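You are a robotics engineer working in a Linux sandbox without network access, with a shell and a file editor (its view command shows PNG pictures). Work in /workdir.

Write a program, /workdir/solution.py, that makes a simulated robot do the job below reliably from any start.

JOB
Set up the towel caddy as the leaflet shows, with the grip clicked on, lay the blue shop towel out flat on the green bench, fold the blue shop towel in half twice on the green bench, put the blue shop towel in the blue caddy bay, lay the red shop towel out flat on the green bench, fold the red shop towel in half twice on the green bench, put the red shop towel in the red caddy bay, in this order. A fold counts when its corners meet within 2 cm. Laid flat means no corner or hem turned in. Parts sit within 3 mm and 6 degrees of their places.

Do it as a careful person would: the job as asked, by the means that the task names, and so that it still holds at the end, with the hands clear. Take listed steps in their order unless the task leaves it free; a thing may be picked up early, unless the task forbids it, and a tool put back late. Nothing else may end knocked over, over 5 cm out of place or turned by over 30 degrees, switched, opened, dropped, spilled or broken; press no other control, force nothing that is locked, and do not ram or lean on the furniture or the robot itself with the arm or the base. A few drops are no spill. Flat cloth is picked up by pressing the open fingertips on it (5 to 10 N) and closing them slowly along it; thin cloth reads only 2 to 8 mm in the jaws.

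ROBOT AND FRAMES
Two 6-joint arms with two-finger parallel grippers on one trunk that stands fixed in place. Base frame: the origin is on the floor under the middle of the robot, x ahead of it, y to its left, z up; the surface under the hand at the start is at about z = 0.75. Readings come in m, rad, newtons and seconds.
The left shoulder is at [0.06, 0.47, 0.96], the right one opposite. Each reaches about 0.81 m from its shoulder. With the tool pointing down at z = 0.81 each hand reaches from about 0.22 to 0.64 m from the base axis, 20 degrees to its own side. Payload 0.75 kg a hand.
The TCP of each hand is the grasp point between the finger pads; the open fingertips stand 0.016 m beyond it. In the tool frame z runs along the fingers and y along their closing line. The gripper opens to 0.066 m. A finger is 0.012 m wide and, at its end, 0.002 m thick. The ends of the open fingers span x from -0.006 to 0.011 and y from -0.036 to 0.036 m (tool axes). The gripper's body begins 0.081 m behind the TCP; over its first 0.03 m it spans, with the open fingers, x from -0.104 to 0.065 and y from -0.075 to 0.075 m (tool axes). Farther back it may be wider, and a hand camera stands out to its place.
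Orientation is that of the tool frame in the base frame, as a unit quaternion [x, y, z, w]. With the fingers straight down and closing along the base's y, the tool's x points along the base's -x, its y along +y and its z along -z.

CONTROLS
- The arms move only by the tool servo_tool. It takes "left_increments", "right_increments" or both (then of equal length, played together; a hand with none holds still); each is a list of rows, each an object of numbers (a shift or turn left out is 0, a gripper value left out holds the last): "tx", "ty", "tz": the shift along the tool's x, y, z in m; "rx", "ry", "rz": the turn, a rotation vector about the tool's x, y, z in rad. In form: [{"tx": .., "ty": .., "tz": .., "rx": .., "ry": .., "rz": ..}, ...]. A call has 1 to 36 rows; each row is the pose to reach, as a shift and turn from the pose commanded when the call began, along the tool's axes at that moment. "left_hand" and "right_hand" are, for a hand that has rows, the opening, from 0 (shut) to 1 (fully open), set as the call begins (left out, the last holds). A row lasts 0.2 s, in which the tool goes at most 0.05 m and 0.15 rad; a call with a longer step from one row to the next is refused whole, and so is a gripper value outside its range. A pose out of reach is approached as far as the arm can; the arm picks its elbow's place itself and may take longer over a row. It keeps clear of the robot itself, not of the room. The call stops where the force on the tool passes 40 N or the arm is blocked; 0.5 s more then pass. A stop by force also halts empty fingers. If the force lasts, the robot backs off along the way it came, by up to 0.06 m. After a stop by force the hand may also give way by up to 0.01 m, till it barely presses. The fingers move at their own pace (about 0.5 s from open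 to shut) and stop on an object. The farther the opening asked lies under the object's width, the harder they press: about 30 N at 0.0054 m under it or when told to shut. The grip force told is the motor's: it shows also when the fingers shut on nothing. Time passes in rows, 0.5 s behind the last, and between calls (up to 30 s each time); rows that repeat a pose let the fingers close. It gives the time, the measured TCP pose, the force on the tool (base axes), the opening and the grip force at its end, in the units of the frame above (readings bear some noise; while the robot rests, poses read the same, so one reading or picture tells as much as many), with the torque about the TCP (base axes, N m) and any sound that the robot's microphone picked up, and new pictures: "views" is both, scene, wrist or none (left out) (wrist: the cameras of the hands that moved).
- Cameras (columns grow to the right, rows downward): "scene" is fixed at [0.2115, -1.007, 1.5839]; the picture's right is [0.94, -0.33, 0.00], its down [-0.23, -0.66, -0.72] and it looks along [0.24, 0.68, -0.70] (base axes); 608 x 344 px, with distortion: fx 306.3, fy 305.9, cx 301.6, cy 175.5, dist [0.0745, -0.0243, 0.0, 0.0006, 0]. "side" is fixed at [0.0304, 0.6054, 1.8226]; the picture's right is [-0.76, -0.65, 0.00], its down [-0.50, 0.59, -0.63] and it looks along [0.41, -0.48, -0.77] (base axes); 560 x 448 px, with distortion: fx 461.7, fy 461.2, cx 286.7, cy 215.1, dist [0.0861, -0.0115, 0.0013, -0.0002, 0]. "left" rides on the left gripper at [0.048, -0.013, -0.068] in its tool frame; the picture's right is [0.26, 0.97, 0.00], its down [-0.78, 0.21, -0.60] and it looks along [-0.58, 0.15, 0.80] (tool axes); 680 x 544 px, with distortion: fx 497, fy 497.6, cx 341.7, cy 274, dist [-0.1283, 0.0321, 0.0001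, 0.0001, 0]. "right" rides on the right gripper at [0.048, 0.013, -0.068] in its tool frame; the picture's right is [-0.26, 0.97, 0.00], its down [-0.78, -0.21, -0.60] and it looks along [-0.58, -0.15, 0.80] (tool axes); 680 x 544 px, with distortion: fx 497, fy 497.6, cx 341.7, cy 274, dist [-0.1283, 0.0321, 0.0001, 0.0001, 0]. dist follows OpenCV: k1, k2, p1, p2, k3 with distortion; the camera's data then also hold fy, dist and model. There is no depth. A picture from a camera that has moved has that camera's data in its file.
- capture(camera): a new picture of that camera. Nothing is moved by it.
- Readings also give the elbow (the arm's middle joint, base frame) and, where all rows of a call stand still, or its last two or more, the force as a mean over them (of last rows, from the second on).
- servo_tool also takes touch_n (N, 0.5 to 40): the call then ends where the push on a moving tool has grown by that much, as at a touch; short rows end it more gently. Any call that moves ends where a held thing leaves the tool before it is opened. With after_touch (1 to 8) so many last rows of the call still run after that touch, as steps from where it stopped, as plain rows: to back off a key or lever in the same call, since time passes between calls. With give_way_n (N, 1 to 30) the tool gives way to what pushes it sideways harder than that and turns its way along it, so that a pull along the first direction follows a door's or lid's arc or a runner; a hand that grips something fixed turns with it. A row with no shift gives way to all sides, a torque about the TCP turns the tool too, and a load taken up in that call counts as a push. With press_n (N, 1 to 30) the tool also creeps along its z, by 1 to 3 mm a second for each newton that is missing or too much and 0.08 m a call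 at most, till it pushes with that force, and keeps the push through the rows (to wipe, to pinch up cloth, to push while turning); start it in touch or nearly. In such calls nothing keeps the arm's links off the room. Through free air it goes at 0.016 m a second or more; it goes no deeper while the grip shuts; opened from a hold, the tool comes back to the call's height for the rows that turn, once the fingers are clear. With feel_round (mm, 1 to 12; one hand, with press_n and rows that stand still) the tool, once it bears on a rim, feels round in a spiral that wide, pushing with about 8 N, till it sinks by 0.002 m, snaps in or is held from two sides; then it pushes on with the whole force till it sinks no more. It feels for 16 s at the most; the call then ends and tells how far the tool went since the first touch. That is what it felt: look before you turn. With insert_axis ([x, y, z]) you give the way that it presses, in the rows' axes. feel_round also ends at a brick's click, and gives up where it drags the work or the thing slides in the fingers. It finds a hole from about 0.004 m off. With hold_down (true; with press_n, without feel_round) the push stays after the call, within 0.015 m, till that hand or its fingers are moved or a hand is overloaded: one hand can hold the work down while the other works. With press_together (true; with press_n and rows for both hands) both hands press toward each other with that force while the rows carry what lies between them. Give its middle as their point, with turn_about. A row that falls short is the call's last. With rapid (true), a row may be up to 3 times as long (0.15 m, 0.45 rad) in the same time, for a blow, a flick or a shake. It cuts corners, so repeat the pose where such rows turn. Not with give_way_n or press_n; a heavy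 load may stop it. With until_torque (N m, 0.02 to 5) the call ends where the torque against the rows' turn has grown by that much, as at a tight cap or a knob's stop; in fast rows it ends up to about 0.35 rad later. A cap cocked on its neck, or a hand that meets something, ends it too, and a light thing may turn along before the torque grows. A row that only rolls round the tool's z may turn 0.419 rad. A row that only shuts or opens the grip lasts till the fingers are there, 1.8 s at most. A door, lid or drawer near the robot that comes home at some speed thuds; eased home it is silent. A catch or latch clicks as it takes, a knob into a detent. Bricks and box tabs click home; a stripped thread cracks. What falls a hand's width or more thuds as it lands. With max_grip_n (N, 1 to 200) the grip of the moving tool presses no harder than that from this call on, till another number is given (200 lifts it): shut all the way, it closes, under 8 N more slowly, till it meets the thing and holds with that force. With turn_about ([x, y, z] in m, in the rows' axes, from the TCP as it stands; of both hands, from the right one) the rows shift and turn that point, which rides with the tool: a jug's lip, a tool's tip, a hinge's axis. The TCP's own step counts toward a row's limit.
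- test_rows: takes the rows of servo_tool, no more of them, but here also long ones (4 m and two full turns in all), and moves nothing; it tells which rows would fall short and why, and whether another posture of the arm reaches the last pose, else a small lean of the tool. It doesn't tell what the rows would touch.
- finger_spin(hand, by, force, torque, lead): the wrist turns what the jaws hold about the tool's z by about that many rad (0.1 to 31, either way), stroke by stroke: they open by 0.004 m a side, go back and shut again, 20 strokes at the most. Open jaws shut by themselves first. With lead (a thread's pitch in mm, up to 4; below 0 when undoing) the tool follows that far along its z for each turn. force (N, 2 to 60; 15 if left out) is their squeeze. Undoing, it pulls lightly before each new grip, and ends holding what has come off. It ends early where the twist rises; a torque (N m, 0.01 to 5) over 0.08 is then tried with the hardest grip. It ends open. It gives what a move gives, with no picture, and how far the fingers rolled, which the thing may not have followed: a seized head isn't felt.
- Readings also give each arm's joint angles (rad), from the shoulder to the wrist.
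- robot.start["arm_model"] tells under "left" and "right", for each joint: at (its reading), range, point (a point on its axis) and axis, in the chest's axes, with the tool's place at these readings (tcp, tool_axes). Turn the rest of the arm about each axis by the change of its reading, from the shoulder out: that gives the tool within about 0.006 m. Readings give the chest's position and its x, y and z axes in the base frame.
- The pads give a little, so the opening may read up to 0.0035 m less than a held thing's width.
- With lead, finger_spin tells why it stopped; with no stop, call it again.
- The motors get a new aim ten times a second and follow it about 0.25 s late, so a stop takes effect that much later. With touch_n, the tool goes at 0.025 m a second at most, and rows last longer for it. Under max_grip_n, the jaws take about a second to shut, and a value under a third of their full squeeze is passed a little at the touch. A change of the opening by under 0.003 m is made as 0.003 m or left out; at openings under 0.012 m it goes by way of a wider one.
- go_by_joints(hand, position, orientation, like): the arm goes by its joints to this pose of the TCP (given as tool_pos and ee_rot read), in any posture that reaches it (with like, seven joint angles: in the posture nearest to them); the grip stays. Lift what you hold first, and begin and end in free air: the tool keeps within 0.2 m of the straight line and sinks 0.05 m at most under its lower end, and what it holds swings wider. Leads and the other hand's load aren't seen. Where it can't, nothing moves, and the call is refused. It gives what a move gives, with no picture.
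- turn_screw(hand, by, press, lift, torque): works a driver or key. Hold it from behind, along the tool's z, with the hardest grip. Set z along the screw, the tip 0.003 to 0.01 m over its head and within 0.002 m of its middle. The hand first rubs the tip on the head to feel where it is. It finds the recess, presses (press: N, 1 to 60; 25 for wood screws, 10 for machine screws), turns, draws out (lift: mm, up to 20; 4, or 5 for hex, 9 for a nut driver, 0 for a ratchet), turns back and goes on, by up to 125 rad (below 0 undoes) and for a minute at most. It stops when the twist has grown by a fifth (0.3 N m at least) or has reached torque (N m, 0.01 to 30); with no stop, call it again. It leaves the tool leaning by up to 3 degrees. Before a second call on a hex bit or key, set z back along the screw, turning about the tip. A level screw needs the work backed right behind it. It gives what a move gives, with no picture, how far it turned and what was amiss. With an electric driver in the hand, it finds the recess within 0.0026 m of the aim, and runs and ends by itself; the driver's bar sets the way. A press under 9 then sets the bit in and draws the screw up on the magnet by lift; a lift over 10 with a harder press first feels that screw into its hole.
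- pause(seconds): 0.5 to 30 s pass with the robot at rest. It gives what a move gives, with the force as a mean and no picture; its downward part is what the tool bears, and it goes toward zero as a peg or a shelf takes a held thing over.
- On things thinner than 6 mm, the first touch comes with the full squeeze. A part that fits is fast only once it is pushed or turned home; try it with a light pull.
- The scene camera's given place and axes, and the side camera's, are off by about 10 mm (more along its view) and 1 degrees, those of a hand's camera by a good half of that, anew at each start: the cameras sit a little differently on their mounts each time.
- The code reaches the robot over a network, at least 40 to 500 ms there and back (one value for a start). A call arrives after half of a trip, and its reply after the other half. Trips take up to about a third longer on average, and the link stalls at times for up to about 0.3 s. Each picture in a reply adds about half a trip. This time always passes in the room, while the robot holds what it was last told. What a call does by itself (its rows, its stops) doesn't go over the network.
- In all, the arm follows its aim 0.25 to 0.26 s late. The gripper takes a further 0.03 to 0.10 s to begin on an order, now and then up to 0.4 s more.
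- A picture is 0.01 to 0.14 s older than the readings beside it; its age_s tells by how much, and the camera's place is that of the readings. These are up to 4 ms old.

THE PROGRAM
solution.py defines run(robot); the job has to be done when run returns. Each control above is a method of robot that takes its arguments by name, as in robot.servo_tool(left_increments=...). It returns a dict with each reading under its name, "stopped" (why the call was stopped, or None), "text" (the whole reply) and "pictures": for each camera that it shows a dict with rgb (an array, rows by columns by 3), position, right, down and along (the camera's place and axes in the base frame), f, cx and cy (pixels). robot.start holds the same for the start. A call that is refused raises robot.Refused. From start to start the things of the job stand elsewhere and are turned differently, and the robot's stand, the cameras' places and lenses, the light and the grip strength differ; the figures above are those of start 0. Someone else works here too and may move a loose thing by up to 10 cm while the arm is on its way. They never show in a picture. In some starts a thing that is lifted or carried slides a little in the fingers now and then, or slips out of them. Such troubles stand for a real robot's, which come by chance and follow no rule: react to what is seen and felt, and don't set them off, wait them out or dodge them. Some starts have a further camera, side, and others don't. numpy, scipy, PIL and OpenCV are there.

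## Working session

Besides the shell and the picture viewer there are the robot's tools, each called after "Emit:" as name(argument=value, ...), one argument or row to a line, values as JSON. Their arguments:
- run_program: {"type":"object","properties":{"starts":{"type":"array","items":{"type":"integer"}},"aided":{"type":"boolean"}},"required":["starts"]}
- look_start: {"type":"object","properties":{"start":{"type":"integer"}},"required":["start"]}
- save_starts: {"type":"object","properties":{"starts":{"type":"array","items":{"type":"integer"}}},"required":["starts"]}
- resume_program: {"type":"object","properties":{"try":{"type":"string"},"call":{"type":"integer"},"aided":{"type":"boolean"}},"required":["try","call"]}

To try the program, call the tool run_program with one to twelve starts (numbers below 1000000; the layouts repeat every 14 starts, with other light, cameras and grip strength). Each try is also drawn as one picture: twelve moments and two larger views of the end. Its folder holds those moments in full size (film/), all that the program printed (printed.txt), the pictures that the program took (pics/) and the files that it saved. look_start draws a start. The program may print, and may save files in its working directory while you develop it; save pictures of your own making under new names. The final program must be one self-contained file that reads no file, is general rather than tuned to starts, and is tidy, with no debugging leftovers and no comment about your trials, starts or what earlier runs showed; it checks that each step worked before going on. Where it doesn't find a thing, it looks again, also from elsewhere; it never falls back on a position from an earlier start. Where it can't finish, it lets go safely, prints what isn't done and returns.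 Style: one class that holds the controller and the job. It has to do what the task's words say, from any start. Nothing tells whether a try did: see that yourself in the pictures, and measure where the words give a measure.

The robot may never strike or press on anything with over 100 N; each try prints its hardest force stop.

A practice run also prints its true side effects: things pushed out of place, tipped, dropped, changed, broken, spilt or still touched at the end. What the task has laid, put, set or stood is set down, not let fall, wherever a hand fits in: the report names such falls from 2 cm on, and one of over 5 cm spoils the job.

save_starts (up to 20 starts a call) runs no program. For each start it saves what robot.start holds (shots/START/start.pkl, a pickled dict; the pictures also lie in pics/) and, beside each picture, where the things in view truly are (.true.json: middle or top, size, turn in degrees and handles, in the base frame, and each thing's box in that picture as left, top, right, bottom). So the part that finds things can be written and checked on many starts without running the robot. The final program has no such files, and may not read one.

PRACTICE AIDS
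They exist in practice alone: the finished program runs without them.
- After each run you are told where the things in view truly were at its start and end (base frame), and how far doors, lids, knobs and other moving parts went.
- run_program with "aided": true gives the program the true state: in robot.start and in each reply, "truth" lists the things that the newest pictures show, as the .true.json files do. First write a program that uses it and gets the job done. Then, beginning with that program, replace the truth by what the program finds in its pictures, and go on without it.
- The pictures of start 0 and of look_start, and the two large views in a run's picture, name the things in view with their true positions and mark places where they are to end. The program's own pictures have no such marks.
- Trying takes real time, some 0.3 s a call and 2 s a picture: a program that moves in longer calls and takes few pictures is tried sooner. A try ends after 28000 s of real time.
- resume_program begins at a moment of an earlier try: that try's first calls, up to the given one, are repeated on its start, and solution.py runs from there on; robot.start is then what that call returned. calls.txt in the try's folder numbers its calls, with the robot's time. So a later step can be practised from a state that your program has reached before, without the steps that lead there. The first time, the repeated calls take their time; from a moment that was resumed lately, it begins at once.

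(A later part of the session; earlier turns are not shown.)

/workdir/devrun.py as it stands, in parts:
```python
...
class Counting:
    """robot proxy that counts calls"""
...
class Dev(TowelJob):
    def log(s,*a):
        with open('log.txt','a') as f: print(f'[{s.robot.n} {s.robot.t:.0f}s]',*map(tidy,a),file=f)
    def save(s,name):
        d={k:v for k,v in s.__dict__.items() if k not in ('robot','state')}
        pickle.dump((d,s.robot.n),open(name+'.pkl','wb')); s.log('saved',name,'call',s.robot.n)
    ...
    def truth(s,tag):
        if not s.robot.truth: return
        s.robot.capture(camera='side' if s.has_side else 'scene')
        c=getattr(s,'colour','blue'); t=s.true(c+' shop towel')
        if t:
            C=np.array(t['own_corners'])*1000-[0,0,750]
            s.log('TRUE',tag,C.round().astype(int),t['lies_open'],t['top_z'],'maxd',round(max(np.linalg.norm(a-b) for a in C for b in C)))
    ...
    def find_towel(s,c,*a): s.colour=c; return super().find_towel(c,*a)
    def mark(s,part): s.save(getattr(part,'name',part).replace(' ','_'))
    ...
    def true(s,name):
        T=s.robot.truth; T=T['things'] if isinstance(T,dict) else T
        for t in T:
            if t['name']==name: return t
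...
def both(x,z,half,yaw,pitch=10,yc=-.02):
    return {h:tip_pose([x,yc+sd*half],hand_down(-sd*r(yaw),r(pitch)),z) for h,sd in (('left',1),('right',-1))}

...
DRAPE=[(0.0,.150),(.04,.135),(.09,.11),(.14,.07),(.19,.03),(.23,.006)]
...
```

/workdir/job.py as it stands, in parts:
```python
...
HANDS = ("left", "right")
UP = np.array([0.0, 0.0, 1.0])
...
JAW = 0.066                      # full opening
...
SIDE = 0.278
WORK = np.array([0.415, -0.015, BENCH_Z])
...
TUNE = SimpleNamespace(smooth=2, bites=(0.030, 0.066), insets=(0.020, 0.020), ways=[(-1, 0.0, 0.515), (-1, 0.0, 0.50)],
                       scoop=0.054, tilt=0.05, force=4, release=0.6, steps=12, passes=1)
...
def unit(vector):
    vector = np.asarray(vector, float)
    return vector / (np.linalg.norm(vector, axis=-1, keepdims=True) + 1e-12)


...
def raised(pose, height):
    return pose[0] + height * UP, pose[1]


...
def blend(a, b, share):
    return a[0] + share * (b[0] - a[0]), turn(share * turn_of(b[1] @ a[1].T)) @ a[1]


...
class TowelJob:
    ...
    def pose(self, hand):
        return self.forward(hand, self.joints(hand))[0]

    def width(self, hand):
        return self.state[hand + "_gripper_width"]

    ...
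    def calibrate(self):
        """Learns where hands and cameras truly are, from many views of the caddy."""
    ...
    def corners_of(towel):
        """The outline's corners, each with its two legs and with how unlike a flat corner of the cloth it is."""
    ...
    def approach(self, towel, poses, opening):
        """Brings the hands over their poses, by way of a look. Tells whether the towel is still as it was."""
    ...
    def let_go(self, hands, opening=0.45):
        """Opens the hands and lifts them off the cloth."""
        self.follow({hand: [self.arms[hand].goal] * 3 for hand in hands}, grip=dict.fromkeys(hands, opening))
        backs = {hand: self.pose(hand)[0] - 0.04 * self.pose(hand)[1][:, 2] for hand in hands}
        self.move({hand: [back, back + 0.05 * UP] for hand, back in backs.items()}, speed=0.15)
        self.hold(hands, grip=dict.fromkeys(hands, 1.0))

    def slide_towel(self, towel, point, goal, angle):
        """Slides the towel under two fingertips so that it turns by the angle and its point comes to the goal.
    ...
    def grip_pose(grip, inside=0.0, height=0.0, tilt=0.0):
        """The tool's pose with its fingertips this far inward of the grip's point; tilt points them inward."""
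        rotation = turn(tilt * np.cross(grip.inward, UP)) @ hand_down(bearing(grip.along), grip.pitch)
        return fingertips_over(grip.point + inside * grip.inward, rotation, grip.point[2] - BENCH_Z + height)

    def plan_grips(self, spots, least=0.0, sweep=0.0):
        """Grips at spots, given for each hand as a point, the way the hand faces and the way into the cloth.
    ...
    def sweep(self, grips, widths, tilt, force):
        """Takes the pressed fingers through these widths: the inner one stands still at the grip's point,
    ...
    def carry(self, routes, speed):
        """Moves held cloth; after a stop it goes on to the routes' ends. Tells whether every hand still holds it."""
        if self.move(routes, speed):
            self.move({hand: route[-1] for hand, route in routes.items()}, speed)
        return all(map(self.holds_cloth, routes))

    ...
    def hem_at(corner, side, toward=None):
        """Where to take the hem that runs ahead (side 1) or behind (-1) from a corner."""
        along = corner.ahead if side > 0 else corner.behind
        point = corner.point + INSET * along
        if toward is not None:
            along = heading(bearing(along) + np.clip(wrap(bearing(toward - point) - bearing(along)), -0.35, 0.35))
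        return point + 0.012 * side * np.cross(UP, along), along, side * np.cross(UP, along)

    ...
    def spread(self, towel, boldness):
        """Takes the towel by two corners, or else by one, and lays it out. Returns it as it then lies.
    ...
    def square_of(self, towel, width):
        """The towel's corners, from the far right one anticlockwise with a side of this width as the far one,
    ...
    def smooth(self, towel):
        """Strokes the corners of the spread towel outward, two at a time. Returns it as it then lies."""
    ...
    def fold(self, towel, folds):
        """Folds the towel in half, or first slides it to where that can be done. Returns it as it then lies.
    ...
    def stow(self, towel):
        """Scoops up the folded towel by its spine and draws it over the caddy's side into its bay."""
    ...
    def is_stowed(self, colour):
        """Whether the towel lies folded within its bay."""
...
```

```bash
cd /workdir
cat > exp1.py <<'E'
from devrun import *
ARC = [(0.1, 0.11), (0.3, 0.29), (0.5, 0.40), (0.7, 0.31), (0.87, 0.16), (0.97, 0.05), (1.0, 0.0)]
class Exp(Dev):
    want=None
    def true_corners(s,c): return np.array(s.true(c+' shop towel')['own_corners'])
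    def choose_hem(s,towel,boldness):
        if not s.want: return super().choose_hem(towel,boldness)
        C=s.true_corners(towel.colour); K=s.corners_of(towel)[:8]
        first,second=[min(K,key=lambda k:np.linalg.norm((k.point-C[i])[:2])) for i in s.want]
        n=len(towel.blur)
        if (second.index-first.index)%n>n/2: first,second=second,first
        ends=sorted([s.hem_at(first,1,second.point),s.hem_at(second,-1,first.point)],key=lambda e:-e[0][1])
        return SimpleNamespace(doubt=0,ends=ends,grips=s.plan_grips(dict(zip(HANDS,ends)),.2))
    def fold_h(s,towel,folds,inset,place,bite=.028):
        (fr,fl,nl,nr),angle=s.square_of(towel,SIDE/(folds+1))
        ins=[inset,inset]
        if folds:
            C=s.true_corners(towel.colour); ins[int(C[:,1].mean()>towel.centre[1])]=.018
        plans=[]
        for left,right,inside in ((fl,fr,bite),(nl,nr,-place)):
            along=unit(left-right); inward=np.cross(UP,along); half=np.linalg.norm(fl-fr)/2; mid=(left+right)/2+inside*inward
            if folds and inside<0: mid=mid+((nl-fl if ins[0]>.02 else nr-fr)@along-(nl+nr-fl-fr)@along/2)*along
            plans.append(s.plan_grips({'left':(mid+(half-ins[0])*along+.001*(folds+1)*UP,-along,inward),'right':(mid-(half-ins[1])*along+.001*(folds+1)*UP,along,inward)},.2,.018*(inside>0)))
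        grips,goals=plans
        s.log('plan',angle,[p and [g.pitch for g in p.values()] for p in plans])
        if not grips or not goals or abs(angle)>.3: return s.slide_towel(towel,towel.centre,WORK-[.012,0,0],angle),False
        wide=bite+.008
        s.approach(towel,{h:s.grip_pose(g,-wide/2) for h,g in grips.items()},wide/JAW)
        s.sweep(grips,np.linspace(wide,.006,5),.07,4); s.truth('scooped')
        routes={}
        for h,g in goals.items():
            start,end=s.pose(h),s.grip_pose(g,0,.009); L=np.linalg.norm(end[0]-start[0])
            routes[h]=[raised(blend(start,end,f),z*L) for f,z in ARC]
        s.carry(routes,.12); s.truth('laid'); s.log('widths',[s.width(h) for h in HANDS])
        s.let_go(HANDS,.45)
        return s.find_towel(towel.colour,(towel.centre+(nl+nr)/2)/2),True
    def do_fold(s,towel,folds,how):
        for _ in range(3):
            if how[0]=='H':
                towel,done=s.fold_h(towel,folds,*how[1:])
            else:
                a=towel.area; towel=s.fold(towel,folds); done=towel.area<.8*a
            if done: break
        s.log('RESULT',folds+1,how,s.gaps(towel.colour,folds+1)); s.mark(f'{towel.colour}_fold{folds+1}')
        return towel
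    def gaps(s,c,n):
        C=s.true_corners(c)*1000; D=lambda a,b,k:round(np.linalg.norm((C[a]-C[b])[:k]))
        if n==1: return min([[(D(a,b,2),D(a,b,3)) for a,b in P] for P in (((0,1),(2,3)),((0,3),(1,2)))])
        return [max(D(a,b,k) for a in range(4) for b in range(4)) for k in (2,3)]
E
cat > solution.py <<'E'
import sys; sys.path.insert(0,'/workdir')
from exp1 import *
K=int(os.getcwd().split('start')[-1])
M=('M',)
PLAN={15:(M,M),16:(M,('H',.042,.024)),17:(M,('H',.030,.020)),19:(('H',.042,.024),('H',.042,.024)),20:(('H',.042,.024),M),21:(('H',.030,.020),('H',.030,.020)),
      22:(('H',.056,.026),('H',.050,.026)),23:(('H',.016,.015),('H',.042,.024)),26:(('H',.056,.026),M),27:(M,M)}
@guarded
def run(robot):
    s=Exp(Counting(robot)); s.has_side='side' in robot.start['pictures']
    s.calibrate(); s.save('cal')
    s.want=(2,3); towel=s.spread(s.find_towel('blue'),0); s.want=None; s.mark('flat')
    TUNE.smooth=1; towel=s.smooth(towel); s.mark('smooth')
    towel=s.do_fold(towel,0,PLAN[K][0])
    job.DRAPE[:]=[(0.0,1.32),(.2,1.17),(.7,1.05),(1.3,.9),(1.7,.68),(2.05,.36),(2.3,.07)]; TUNE.ways[1]=(-1,0,.515)
    if K==27: TUNE.bites=(.03,.05)
    towel=s.do_fold(towel,1,PLAN[K][1])
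    if PLAN[K][1][0]=='H': TUNE.ways[1]=(1,0,0)
    s.stow(towel); s.log('stowed',s.is_stowed('blue')); s.log('RESULT 3',s.gaps('blue',2))
E
```

```text
(no output)
```

Emit:
run_program(
  starts=[15,16,17,19,20,21,22,23,26,27],
  aided=true,
)

```text
start 15: the program ran to its end; ended at 375 s after 208 calls; force stops 0; side effects: none; picture: runs/042_start15/film.png
truly, at the start (base frame, m): towel caddy middle [0.417, -0.382, 0.772], turned -82.0 degrees; caddy divider middle [0.605, -0.355, 0.792], turned -82.0 degrees; blue name clip middle [0.28, -0.401, 0.776], turned -82.0 degrees; red name clip middle [0.375, -0.388, 0.776], turned -82.0 degrees; divider grip middle [0.466, -0.375, 0.769], turned -82.0 degrees; blue shop towel middle [0.297, 0.231, 0.768], its own corners [[0.32, 0.31, 0.751], [0.263, 0.245, 0.751], [0.245, 0.111, 0.751], [0.38, 0.222, 0.751]], 24% lying open; green bench top [0.52, -0.05, 0.75], turned -90.0 degrees; blue caddy bay top [0.318, -0.396, 0.756], turned -82.0 degrees; red shop towel middle [0.499, 0.257, 0.767], its own corners [[0.396, 0.22, 0.752], [0.456, 0.223, 0.751], [0.594, 0.3, 0.751], [0.478, 0.359, 0.751]], 28% lying open; red caddy bay top [0.51, -0.369, 0.756], turned -82.0 degrees
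truly, at the end (base frame, m): towel caddy middle [0.417, -0.382, 0.772], turned -82.0 degrees; caddy divider middle [0.605, -0.355, 0.792], turned -82.0 degrees; blue name clip middle [0.251, -0.407, 0.763], turned -83.0 degrees; red name clip middle [0.376, -0.388, 0.776], turned -82.0 degrees; divider grip middle [0.466, -0.375, 0.769], turned -82.0 degrees; blue shop towel middle [0.315, -0.375, 0.766], its own corners [[0.247, -0.314, 0.759], [0.242, -0.314, 0.761], [0.247, -0.314, 0.769], [0.248, -0.34, 0.76]], 22% lying open; green bench top [0.52, -0.05, 0.75], turned -90.0 degrees; blue caddy bay top [0.318, -0.396, 0.756], turned -82.0 degrees; red shop towel middle [0.499, 0.257, 0.767], its own corners [[0.396, 0.22, 0.752], [0.456, 0.223, 0.751], [0.594, 0.3, 0.751], [0.478, 0.359, 0.751]], 28% lying open; red caddy bay top [0.51, -0.369, 0.756], turned -82.0 degrees; mug middle [0.39, -0.77, 0.972], turned -120.0 degrees; mug middle [0.57, -0.75, 0.972], turned -160.0 degrees; towel caddy leaflet middle [0.759, -0.38, 0.883], turned -90.0 degrees

start 16: the program ran to its end; ended at 346 s after 208 calls; force stops 0; side effects: none; picture: runs/042_start16/film.png
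truly, at the start (base frame, m): towel caddy middle [0.427, -0.388, 0.772], turned -96.0 degrees; caddy divider middle [0.616, -0.408, 0.792], turned -96.0 degrees; blue name clip middle [0.29, -0.374, 0.776], turned -96.0 degrees; red name clip middle [0.385, -0.384, 0.776], turned -96.0 degrees; divider grip middle [0.477, -0.393, 0.769], turned -96.0 degrees; blue shop towel middle [0.297, 0.231, 0.768], its own corners [[0.32, 0.31, 0.751], [0.263, 0.245, 0.751], [0.245, 0.111, 0.751], [0.38, 0.222, 0.751]], 24% lying open; green bench top [0.52, -0.05, 0.75], turned -90.0 degrees; blue caddy bay top [0.328, -0.378, 0.756], turned -96.0 degrees; red shop towel middle [0.499, 0.257, 0.767], its own corners [[0.396, 0.22, 0.752], [0.456, 0.223, 0.751], [0.594, 0.3, 0.751], [0.478, 0.359, 0.751]], 28% lying open; red caddy bay top [0.52, -0.398, 0.756], turned -96.0 degrees; mug middle [0.39, -0.77, 0.972], turned -120.0 degrees; towel caddy leaflet middle [0.759, -0.38, 0.883], turned -90.0 degrees; mug middle [0.57, -0.75, 0.972], turned -160.0 degrees
truly, at the end (base frame, m): towel caddy middle [0.427, -0.388, 0.772], turned -96.0 degrees; caddy divider middle [0.616, -0.408, 0.792], turned -96.0 degrees; blue name clip middle [0.259, -0.374, 0.776], turned -133.0 degrees; red name clip middle [0.386, -0.384, 0.776], turned -95.0 degrees; divider grip middle [0.477, -0.393, 0.769], turned -96.0 degrees; blue shop towel middle [0.327, -0.372, 0.769], its own corners [[0.292, -0.321, 0.784], [0.26, -0.312, 0.768], [0.264, -0.309, 0.783], [0.311, -0.298, 0.766]], 21% lying open; green bench top [0.52, -0.05, 0.75], turned -90.0 degrees; blue caddy bay top [0.328, -0.378, 0.756], turned -96.0 degrees; red shop towel middle [0.499, 0.257, 0.767], its own corners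 [[0.396, 0.22, 0.752], [0.456, 0.223, 0.751], [0.594, 0.3, 0.751], [0.478, 0.359, 0.751]], 28% lying open; red caddy bay top [0.52, -0.398, 0.756], turned -96.0 degrees; mug middle [0.39, -0.77, 0.972], turned -120.0 degrees; mug middle [0.57, -0.75, 0.972], turned -160.0 degrees; towel caddy leaflet middle [0.759, -0.38, 0.883], turned -90.0 degrees

start 17: the program ran to its end; ended at 240 s after 159 calls; force stops 0; side effects: none; picture: runs/042_start17/film.png
truly, at the start (base frame, m): towel caddy middle [0.408, -0.375, 0.772], turned -91.0 degrees; caddy divider middle [0.598, -0.376, 0.792], turned -91.0 degrees; blue name clip middle [0.27, -0.373, 0.776], turned -91.0 degrees; red name clip middle [0.366, -0.374, 0.776], turned -91.0 degrees; divider grip middle [0.458, -0.375, 0.769], turned -91.0 degrees; blue shop towel middle [0.297, 0.231, 0.768], its own corners [[0.32, 0.31, 0.751], [0.263, 0.245, 0.751], [0.245, 0.111, 0.751], [0.38, 0.222, 0.751]], 24% lying open; green bench top [0.52, -0.05, 0.75], turned -90.0 degrees; blue caddy bay top [0.308, -0.374, 0.756], turned -91.0 degrees; red shop towel middle [0.499, 0.257, 0.767], its own corners [[0.396, 0.22, 0.752], [0.456, 0.223, 0.751], [0.594, 0.3, 0.751], [0.478, 0.359, 0.751]], 28% lying open; red caddy bay top [0.502, -0.376, 0.756], turned -91.0 degrees
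truly, at the end (base frame, m): towel caddy middle [0.408, -0.375, 0.772], turned -91.0 degrees; caddy divider middle [0.598, -0.376, 0.792], turned -91.0 degrees; blue name clip middle [0.27, -0.373, 0.776], turned -91.0 degrees; red name clip middle [0.366, -0.374, 0.776], turned -91.0 degrees; divider grip middle [0.458, -0.375, 0.769], turned -91.0 degrees; blue shop towel middle [0.392, -0.019, 0.754], its own corners [[0.25, 0.075, 0.752], [0.511, 0.034, 0.751], [0.553, -0.034, 0.751], [0.297, 0.063, 0.753]], 56% lying open; green bench top [0.52, -0.05, 0.75], turned -90.0 degrees; blue caddy bay top [0.308, -0.374, 0.756], turned -91.0 degrees; red shop towel middle [0.499, 0.257, 0.767], its own corners [[0.396, 0.22, 0.752], [0.456, 0.223, 0.751], [0.594, 0.3, 0.751], [0.478, 0.359, 0.751]], 28% lying open; red caddy bay top [0.502, -0.376, 0.756], turned -91.0 degrees; towel caddy leaflet middle [0.735, -0.35, 0.883], turned -91.0 degrees
FAILED see log

start 19: the program ran to its end; ended at 331 s after 209 calls; force stops 0; side effects: none; picture: runs/042_start19/film.png
truly, at the start (base frame, m): towel caddy middle [0.402, -0.376, 0.772], turned -94.0 degrees; caddy divider middle [0.591, -0.388, 0.792], turned -94.0 degrees; blue name clip middle [0.264, -0.368, 0.776], turned -94.0 degrees; red name clip middle [0.36, -0.374, 0.776], turned -94.0 degrees; divider grip middle [0.452, -0.38, 0.769], turned -94.0 degrees; blue shop towel middle [0.297, 0.231, 0.768], its own corners [[0.32, 0.31, 0.751], [0.263, 0.245, 0.751], [0.245, 0.111, 0.751], [0.38, 0.222, 0.751]], 24% lying open; green bench top [0.52, -0.05, 0.75], turned -90.0 degrees; blue caddy bay top [0.302, -0.37, 0.756], turned -94.0 degrees; red shop towel middle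 [0.499, 0.257, 0.767], its own corners [[0.396, 0.22, 0.752], [0.456, 0.223, 0.751], [0.594, 0.3, 0.751], [0.478, 0.359, 0.751]], 28% lying open; red caddy bay top [0.495, -0.382, 0.756], turned -94.0 degrees; towel caddy leaflet middle [0.759, -0.38, 0.883], turned -90.0 degrees
truly, at the end (base frame, m): towel caddy middle [0.402, -0.376, 0.772], turned -94.0 degrees; caddy divider middle [0.591, -0.388, 0.792], turned -94.0 degrees; blue name clip middle [0.245, -0.373, 0.776], turned -108.0 degrees; red name clip middle [0.366, -0.377, 0.776], turned -86.0 degrees; divider grip middle [0.452, -0.38, 0.769], turned -94.0 degrees; blue shop towel middle [0.306, -0.361, 0.769], its own corners [[0.371, -0.308, 0.766], [0.34, -0.289, 0.759], [0.375, -0.304, 0.763], [0.363, -0.295, 0.765]], 20% lying open; green bench top [0.52, -0.05, 0.75], turned -90.0 degrees; blue caddy bay top [0.302, -0.37, 0.756], turned -94.0 degrees; red shop towel middle [0.499, 0.257, 0.767], its own corners [[0.396, 0.22, 0.752], [0.456, 0.223, 0.751], [0.594, 0.3, 0.751], [0.478, 0.359, 0.751]], 28% lying open; red caddy bay top [0.495, -0.382, 0.756], turned -94.0 degrees; mug middle [0.39, -0.77, 0.972], turned -120.0 degrees; mug middle [0.57, -0.75, 0.972], turned -160.0 degrees

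start 20: the program ran to its end; ended at 311 s after 202 calls; force stops 0; side effects: none; picture: runs/042_start20/film.png
truly, at the start (base frame, m): towel caddy middle [0.406, -0.4, 0.772], turned -89.0 degrees; caddy divider middle [0.596, -0.398, 0.792], turned -89.0 degrees; blue name clip middle [0.268, -0.401, 0.776], turned -89.0 degrees; red name clip middle [0.364, -0.4, 0.776], turned -89.0 degrees; divider grip middle [0.456, -0.399, 0.769], turned -89.0 degrees; blue shop towel middle [0.297, 0.231, 0.768], its own corners [[0.32, 0.31, 0.751], [0.263, 0.245, 0.751], [0.245, 0.111, 0.751], [0.38, 0.222, 0.751]], 24% lying open; green bench top [0.52, -0.05, 0.75], turned -90.0 degrees; blue caddy bay top [0.306, -0.401, 0.756], turned -89.0 degrees; red shop towel middle [0.499, 0.257, 0.767], its own corners [[0.396, 0.22, 0.752], [0.456, 0.223, 0.751], [0.594, 0.3, 0.751], [0.478, 0.359, 0.751]], 28% lying open; red caddy bay top [0.5, -0.399, 0.756], turned -89.0 degrees; towel caddy leaflet middle [0.739, -0.416, 0.883], turned -91.0 degrees
truly, at the end (base frame, m): towel caddy middle [0.406, -0.4, 0.772], turned -89.0 degrees; caddy divider middle [0.596, -0.398, 0.792], turned -89.0 degrees; blue name clip middle [0.268, -0.401, 0.776], turned -89.0 degrees; red name clip middle [0.364, -0.4, 0.776], turned -89.0 degrees; divider grip middle [0.456, -0.399, 0.769], turned -89.0 degrees; blue shop towel middle [0.34, -0.018, 0.755], its own corners [[0.409, -0.084, 0.751], [0.409, -0.083, 0.756], [0.41, -0.075, 0.771], [0.401, -0.071, 0.751]], 27% lying open; green bench top [0.52, -0.05, 0.75], turned -90.0 degrees; blue caddy bay top [0.306, -0.401, 0.756], turned -89.0 degrees; red shop towel middle [0.499, 0.257,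 0.767], its own corners [[0.396, 0.22, 0.752], [0.456, 0.223, 0.751], [0.594, 0.3, 0.751], [0.478, 0.359, 0.751]], 28% lying open; red caddy bay top [0.5, -0.399, 0.756], turned -89.0 degrees; mug middle [0.39, -0.77, 0.972], turned -120.0 degrees; mug middle [0.57, -0.75, 0.972], turned -160.0 degrees; towel caddy leaflet middle [0.739, -0.416, 0.883], turned -91.0 degrees

start 21: the program ran to its end; ended at 327 s after 209 calls; force stops 0; side effects: none; picture: runs/042_start21/film.png
truly, at the start (base frame, m): towel caddy middle [0.422, -0.408, 0.772], turned -100.0 degrees; caddy divider middle [0.61, -0.44, 0.792], turned -100.0 degrees; blue name clip middle [0.286, -0.384, 0.776], turned -100.0 degrees; red name clip middle [0.381, -0.4, 0.776], turned -100.0 degrees; divider grip middle [0.472, -0.416, 0.769], turned -100.0 degrees; blue shop towel middle [0.297, 0.231, 0.768], its own corners [[0.32, 0.31, 0.751], [0.263, 0.245, 0.751], [0.245, 0.111, 0.751], [0.38, 0.222, 0.751]], 24% lying open; green bench top [0.52, -0.05, 0.75], turned -90.0 degrees; blue caddy bay top [0.324, -0.391, 0.756], turned -100.0 degrees; red shop towel middle [0.499, 0.257, 0.767], its own corners [[0.396, 0.22, 0.752], [0.456, 0.223, 0.751], [0.594, 0.3, 0.751], [0.478, 0.359, 0.751]], 28% lying open; red caddy bay top [0.515, -0.424, 0.756], turned -100.0 degrees; towel caddy leaflet middle [0.759, -0.38, 0.883], turned -90.0 degrees; mug middle [0.39, -0.77, 0.972], turned -120.0 degrees
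truly, at the end (base frame, m): towel caddy middle [0.422, -0.408, 0.772], turned -100.0 degrees; caddy divider middle [0.61, -0.44, 0.792], turned -100.0 degrees; blue name clip middle [0.258, -0.396, 0.776], turned -89.0 degrees; red name clip middle [0.385, -0.404, 0.776], turned -99.0 degrees; divider grip middle [0.472, -0.416, 0.769], turned -100.0 degrees; blue shop towel middle [0.327, -0.383, 0.768], its own corners [[0.27, -0.319, 0.757], [0.275, -0.326, 0.782], [0.268, -0.304, 0.762], [0.276, -0.319, 0.759]], 22% lying open; green bench top [0.52, -0.05, 0.75], turned -90.0 degrees; blue caddy bay top [0.324, -0.391, 0.756], turned -100.0 degrees; red shop towel middle [0.499, 0.257, 0.767], its own corners [[0.396, 0.22, 0.752], [0.456, 0.223, 0.751], [0.594, 0.3, 0.751], [0.478, 0.359, 0.751]], 28% lying open; red caddy bay top [0.515, -0.424, 0.756], turned -100.0 degrees; mug middle [0.39, -0.77, 0.972], turned -120.0 degrees; mug middle [0.57, -0.75, 0.972], turned -160.0 degrees; towel caddy leaflet middle [0.759, -0.38, 0.883], turned -90.0 degrees

start 22: the program ran to its end; ended at 402 s after 219 calls; force stops 0; side effects: none; picture: runs/042_start22/film.png
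truly, at the start (base frame, m): towel caddy middle [0.422, -0.39, 0.772], turned -95.0 degrees; caddy divider middle [0.611, -0.407, 0.792], turned -95.0 degrees; blue name clip middle [0.285, -0.377, 0.776], turned -95.0 degrees; red name clip middle [0.38, -0.386, 0.776], turned -95.0 degrees; divider grip middle [0.472, -0.394, 0.769], turned -95.0 degrees; blue shop towel middle [0.297, 0.231, 0.768], its own corners [[0.32, 0.31, 0.751], [0.263, 0.245, 0.751], [0.245, 0.111, 0.751], [0.38, 0.222, 0.751]], 24% lying open; blue caddy bay top [0.322, -0.381, 0.756], turned -95.0 degrees; red shop towel middle [0.499, 0.257, 0.767], its own corners [[0.396, 0.22, 0.752], [0.456, 0.223, 0.751], [0.594, 0.3, 0.751], [0.478, 0.359, 0.751]], 28% lying open; red caddy bay top [0.516, -0.398, 0.756], turned -95.0 degrees; towel caddy leaflet middle [0.759, -0.38, 0.883], turned -90.0 degrees; mug middle [0.39, -0.77, 0.972], turned -120.0 degrees
truly, at the end (base frame, m): towel caddy middle [0.422, -0.39, 0.772], turned -95.0 degrees; caddy divider middle [0.611, -0.407, 0.792], turned -95.0 degrees; blue name clip middle [0.271, -0.386, 0.776], turned -81.0 degrees; red name clip middle [0.38, -0.386, 0.776], turned -95.0 degrees; divider grip middle [0.472, -0.394, 0.769], turned -95.0 degrees; blue shop towel middle [0.323, -0.307, 0.778], its own corners [[0.33, -0.178, 0.751], [0.32, -0.278, 0.751], [0.32, -0.433, 0.762], [0.367, -0.229, 0.773]], 31% lying open; green bench top [0.52, -0.05, 0.75], turned -90.0 degrees; blue caddy bay top [0.322, -0.381, 0.756], turned -95.0 degrees; red shop towel middle [0.499, 0.257, 0.767], its own corners [[0.396, 0.22, 0.752], [0.456, 0.223, 0.751], [0.594, 0.3, 0.751], [0.478, 0.359, 0.751]], 28% lying open; red caddy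 bay top [0.516, -0.398, 0.756], turned -95.0 degrees; mug middle [0.39, -0.77, 0.972], turned -120.0 degrees; mug middle [0.57, -0.75, 0.972], turned -160.0 degrees; towel caddy leaflet middle [0.759, -0.38, 0.883], turned -90.0 degrees

start 23: the program ran to its end; ended at 297 s after 209 calls; force stops 0; side effects: none; picture: runs/042_start23/film.png
truly, at the start (base frame, m): towel caddy middle [0.417, -0.402, 0.772], turned -100.0 degrees; caddy divider middle [0.604, -0.435, 0.792], turned -100.0 degrees; blue name clip middle [0.281, -0.378, 0.776], turned -100.0 degrees; red name clip middle [0.375, -0.395, 0.776], turned -100.0 degrees; divider grip middle [0.466, -0.411, 0.769], turned -100.0 degrees; blue shop towel middle [0.297, 0.231, 0.768], its own corners [[0.32, 0.31, 0.751], [0.263, 0.245, 0.751], [0.245, 0.111, 0.751], [0.38, 0.222, 0.751]], 24% lying open; green bench top [0.52, -0.05, 0.75], turned -90.0 degrees; blue caddy bay top [0.318, -0.385, 0.756], turned -100.0 degrees; red shop towel middle [0.499, 0.257, 0.767], its own corners [[0.396, 0.22, 0.752], [0.456, 0.223, 0.751], [0.594, 0.3, 0.751], [0.478, 0.359, 0.751]], 28% lying open; red caddy bay top [0.509, -0.418, 0.756], turned -100.0 degrees; towel caddy leaflet middle [0.756, -0.386, 0.883], turned -90.0 degrees; mug middle [0.39, -0.77, 0.972], turned -120.0 degrees; mug middle [0.57, -0.75, 0.972], turned -160.0 degrees
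truly, at the end (base frame, m): towel caddy middle [0.417, -0.402, 0.772], turned -100.0 degrees; caddy divider middle [0.604, -0.435, 0.792], turned -100.0 degrees; blue name clip middle [0.263, -0.376, 0.776], turned -93.0 degrees; red name clip middle [0.38, -0.402, 0.776], turned -100.0 degrees; divider grip middle [0.466, -0.411, 0.769], turned -100.0 degrees; blue shop towel middle [0.321, -0.381, 0.769], its own corners [[0.271, -0.315, 0.76], [0.271, -0.313, 0.777], [0.248, -0.326, 0.775], [0.274, -0.317, 0.763]], 20% lying open; green bench top [0.52, -0.05, 0.75], turned -90.0 degrees; blue caddy bay top [0.318, -0.385, 0.756], turned -100.0 degrees; red shop towel middle [0.499, 0.257, 0.767], its own corners [[0.396, 0.22, 0.752], [0.456, 0.223, 0.751], [0.594, 0.3, 0.751], [0.478, 0.359, 0.751]], 28% lying open; red caddy bay top [0.509, -0.418, 0.756], turned -100.0 degrees; mug middle [0.39, -0.77, 0.972], turned -120.0 degrees; mug middle [0.57, -0.75, 0.972], turned -160.0 degrees; towel caddy leaflet middle [0.756, -0.386, 0.883], turned -90.0 degrees

start 26: the program ran to its end; ended at 196 s after 116 calls; force stops 0; side effects: none; picture: runs/042_start26/film.png
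truly, at the start (base frame, m): towel caddy middle [0.406, -0.404, 0.772], turned -95.0 degrees; caddy divider middle [0.595, -0.419, 0.792], turned -95.0 degrees; blue name clip middle [0.268, -0.393, 0.776], turned -95.0 degrees; red name clip middle [0.364, -0.401, 0.776], turned -95.0 degrees; divider grip middle [0.456, -0.408, 0.769], turned -95.0 degrees; blue shop towel middle [0.296, 0.231, 0.768], its own corners [[0.32, 0.31, 0.751], [0.263, 0.245, 0.751], [0.245, 0.111, 0.751], [0.38, 0.222, 0.751]], 24% lying open; green bench top [0.52, -0.05, 0.75], turned -90.0 degrees; blue caddy bay top [0.306, -0.396, 0.756], turned -95.0 degrees; red shop towel middle [0.499, 0.257, 0.767], its own corners [[0.396, 0.221, 0.752], [0.456, 0.223, 0.751], [0.594, 0.3, 0.751], [0.478, 0.359, 0.751]], 28% lying open; red caddy bay top [0.5, -0.411, 0.756], turned -95.0 degrees; mug middle [0.39, -0.77, 0.972], turned -120.0 degrees; towel caddy leaflet middle [0.754, -0.357, 0.883], turned -91.0 degrees
truly, at the end (base frame, m): towel caddy middle [0.406, -0.404, 0.772], turned -95.0 degrees; caddy divider middle [0.595, -0.419, 0.792], turned -95.0 degrees; blue name clip middle [0.268, -0.393, 0.776], turned -95.0 degrees; red name clip middle [0.364, -0.401, 0.776], turned -95.0 degrees; divider grip middle [0.456, -0.408, 0.769], turned -95.0 degrees; blue shop towel middle [0.425, -0.008, 0.752], its own corners [[0.291, 0.135, 0.751], [0.288, -0.138, 0.753], [0.554, -0.152, 0.752], [0.558, 0.119, 0.761]], 96% lying open; green bench top [0.52, -0.05, 0.75], turned -90.0 degrees; blue caddy bay top [0.306, -0.396, 0.756], turned -95.0 degrees; red shop towel middle [0.499, 0.257, 0.767], its own corners [[0.396, 0.221, 0.752], [0.456, 0.223, 0.751], [0.594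, 0.3, 0.751], [0.478, 0.359, 0.751]], 28% lying open; red caddy bay top [0.5, -0.411, 0.756], turned -95.0 degrees; towel caddy leaflet middle [0.754, -0.357, 0.883], turned -91.0 degrees
FAILED see log

start 27: the program ran to its end; ended at 356 s after 215 calls; force stops 0; side effects: none; picture: runs/042_start27/film.png
truly, at the start (base frame, m): towel caddy middle [0.405, -0.379, 0.772], turned -97.0 degrees; caddy divider middle [0.594, -0.402, 0.792], turned -97.0 degrees; blue name clip middle [0.268, -0.363, 0.776], turned -97.0 degrees; red name clip middle [0.364, -0.374, 0.776], turned -97.0 degrees; divider grip middle [0.455, -0.385, 0.769], turned -97.0 degrees; blue shop towel middle [0.296, 0.231, 0.768], its own corners [[0.32, 0.31, 0.751], [0.263, 0.245, 0.751], [0.245, 0.111, 0.751], [0.38, 0.222, 0.751]], 24% lying open; green bench top [0.52, -0.05, 0.75], turned -90.0 degrees; blue caddy bay top [0.306, -0.367, 0.756], turned -97.0 degrees; red shop towel middle [0.499, 0.257, 0.767], its own corners [[0.396, 0.221, 0.752], [0.456, 0.223, 0.751], [0.594, 0.3, 0.751], [0.478, 0.359, 0.751]], 28% lying open; red caddy bay top [0.499, -0.391, 0.756], turned -97.0 degrees; towel caddy leaflet middle [0.746, -0.374, 0.883], turned -91.0 degrees; mug middle [0.39, -0.77, 0.972], turned -120.0 degrees
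truly, at the end (base frame, m): towel caddy middle [0.405, -0.379, 0.772], turned -97.0 degrees; caddy divider middle [0.594, -0.402, 0.792], turned -97.0 degrees; blue name clip middle [0.254, -0.365, 0.776], turned -104.0 degrees; red name clip middle [0.385, -0.378, 0.763], turned -101.0 degrees; divider grip middle [0.455, -0.385, 0.769], turned -97.0 degrees; blue shop towel middle [0.305, -0.359, 0.77], its own corners [[0.267, -0.289, 0.771], [0.268, -0.274, 0.774], [0.258, -0.283, 0.777], [0.26, -0.291, 0.765]], 20% lying open; green bench top [0.52, -0.05, 0.75], turned -90.0 degrees; blue caddy bay top [0.306, -0.367, 0.756], turned -97.0 degrees; red shop towel middle [0.499, 0.257, 0.767], its own corners [[0.396, 0.221, 0.752], [0.456, 0.223, 0.751], [0.594, 0.3, 0.751], [0.478, 0.359, 0.751]], 28% lying open; red caddy bay top [0.499, -0.391, 0.756], turned -97.0 degrees; mug middle [0.39, -0.77, 0.972], turned -120.0 degrees; mug middle [0.57, -0.75, 0.972], turned -160.0 degrees
```

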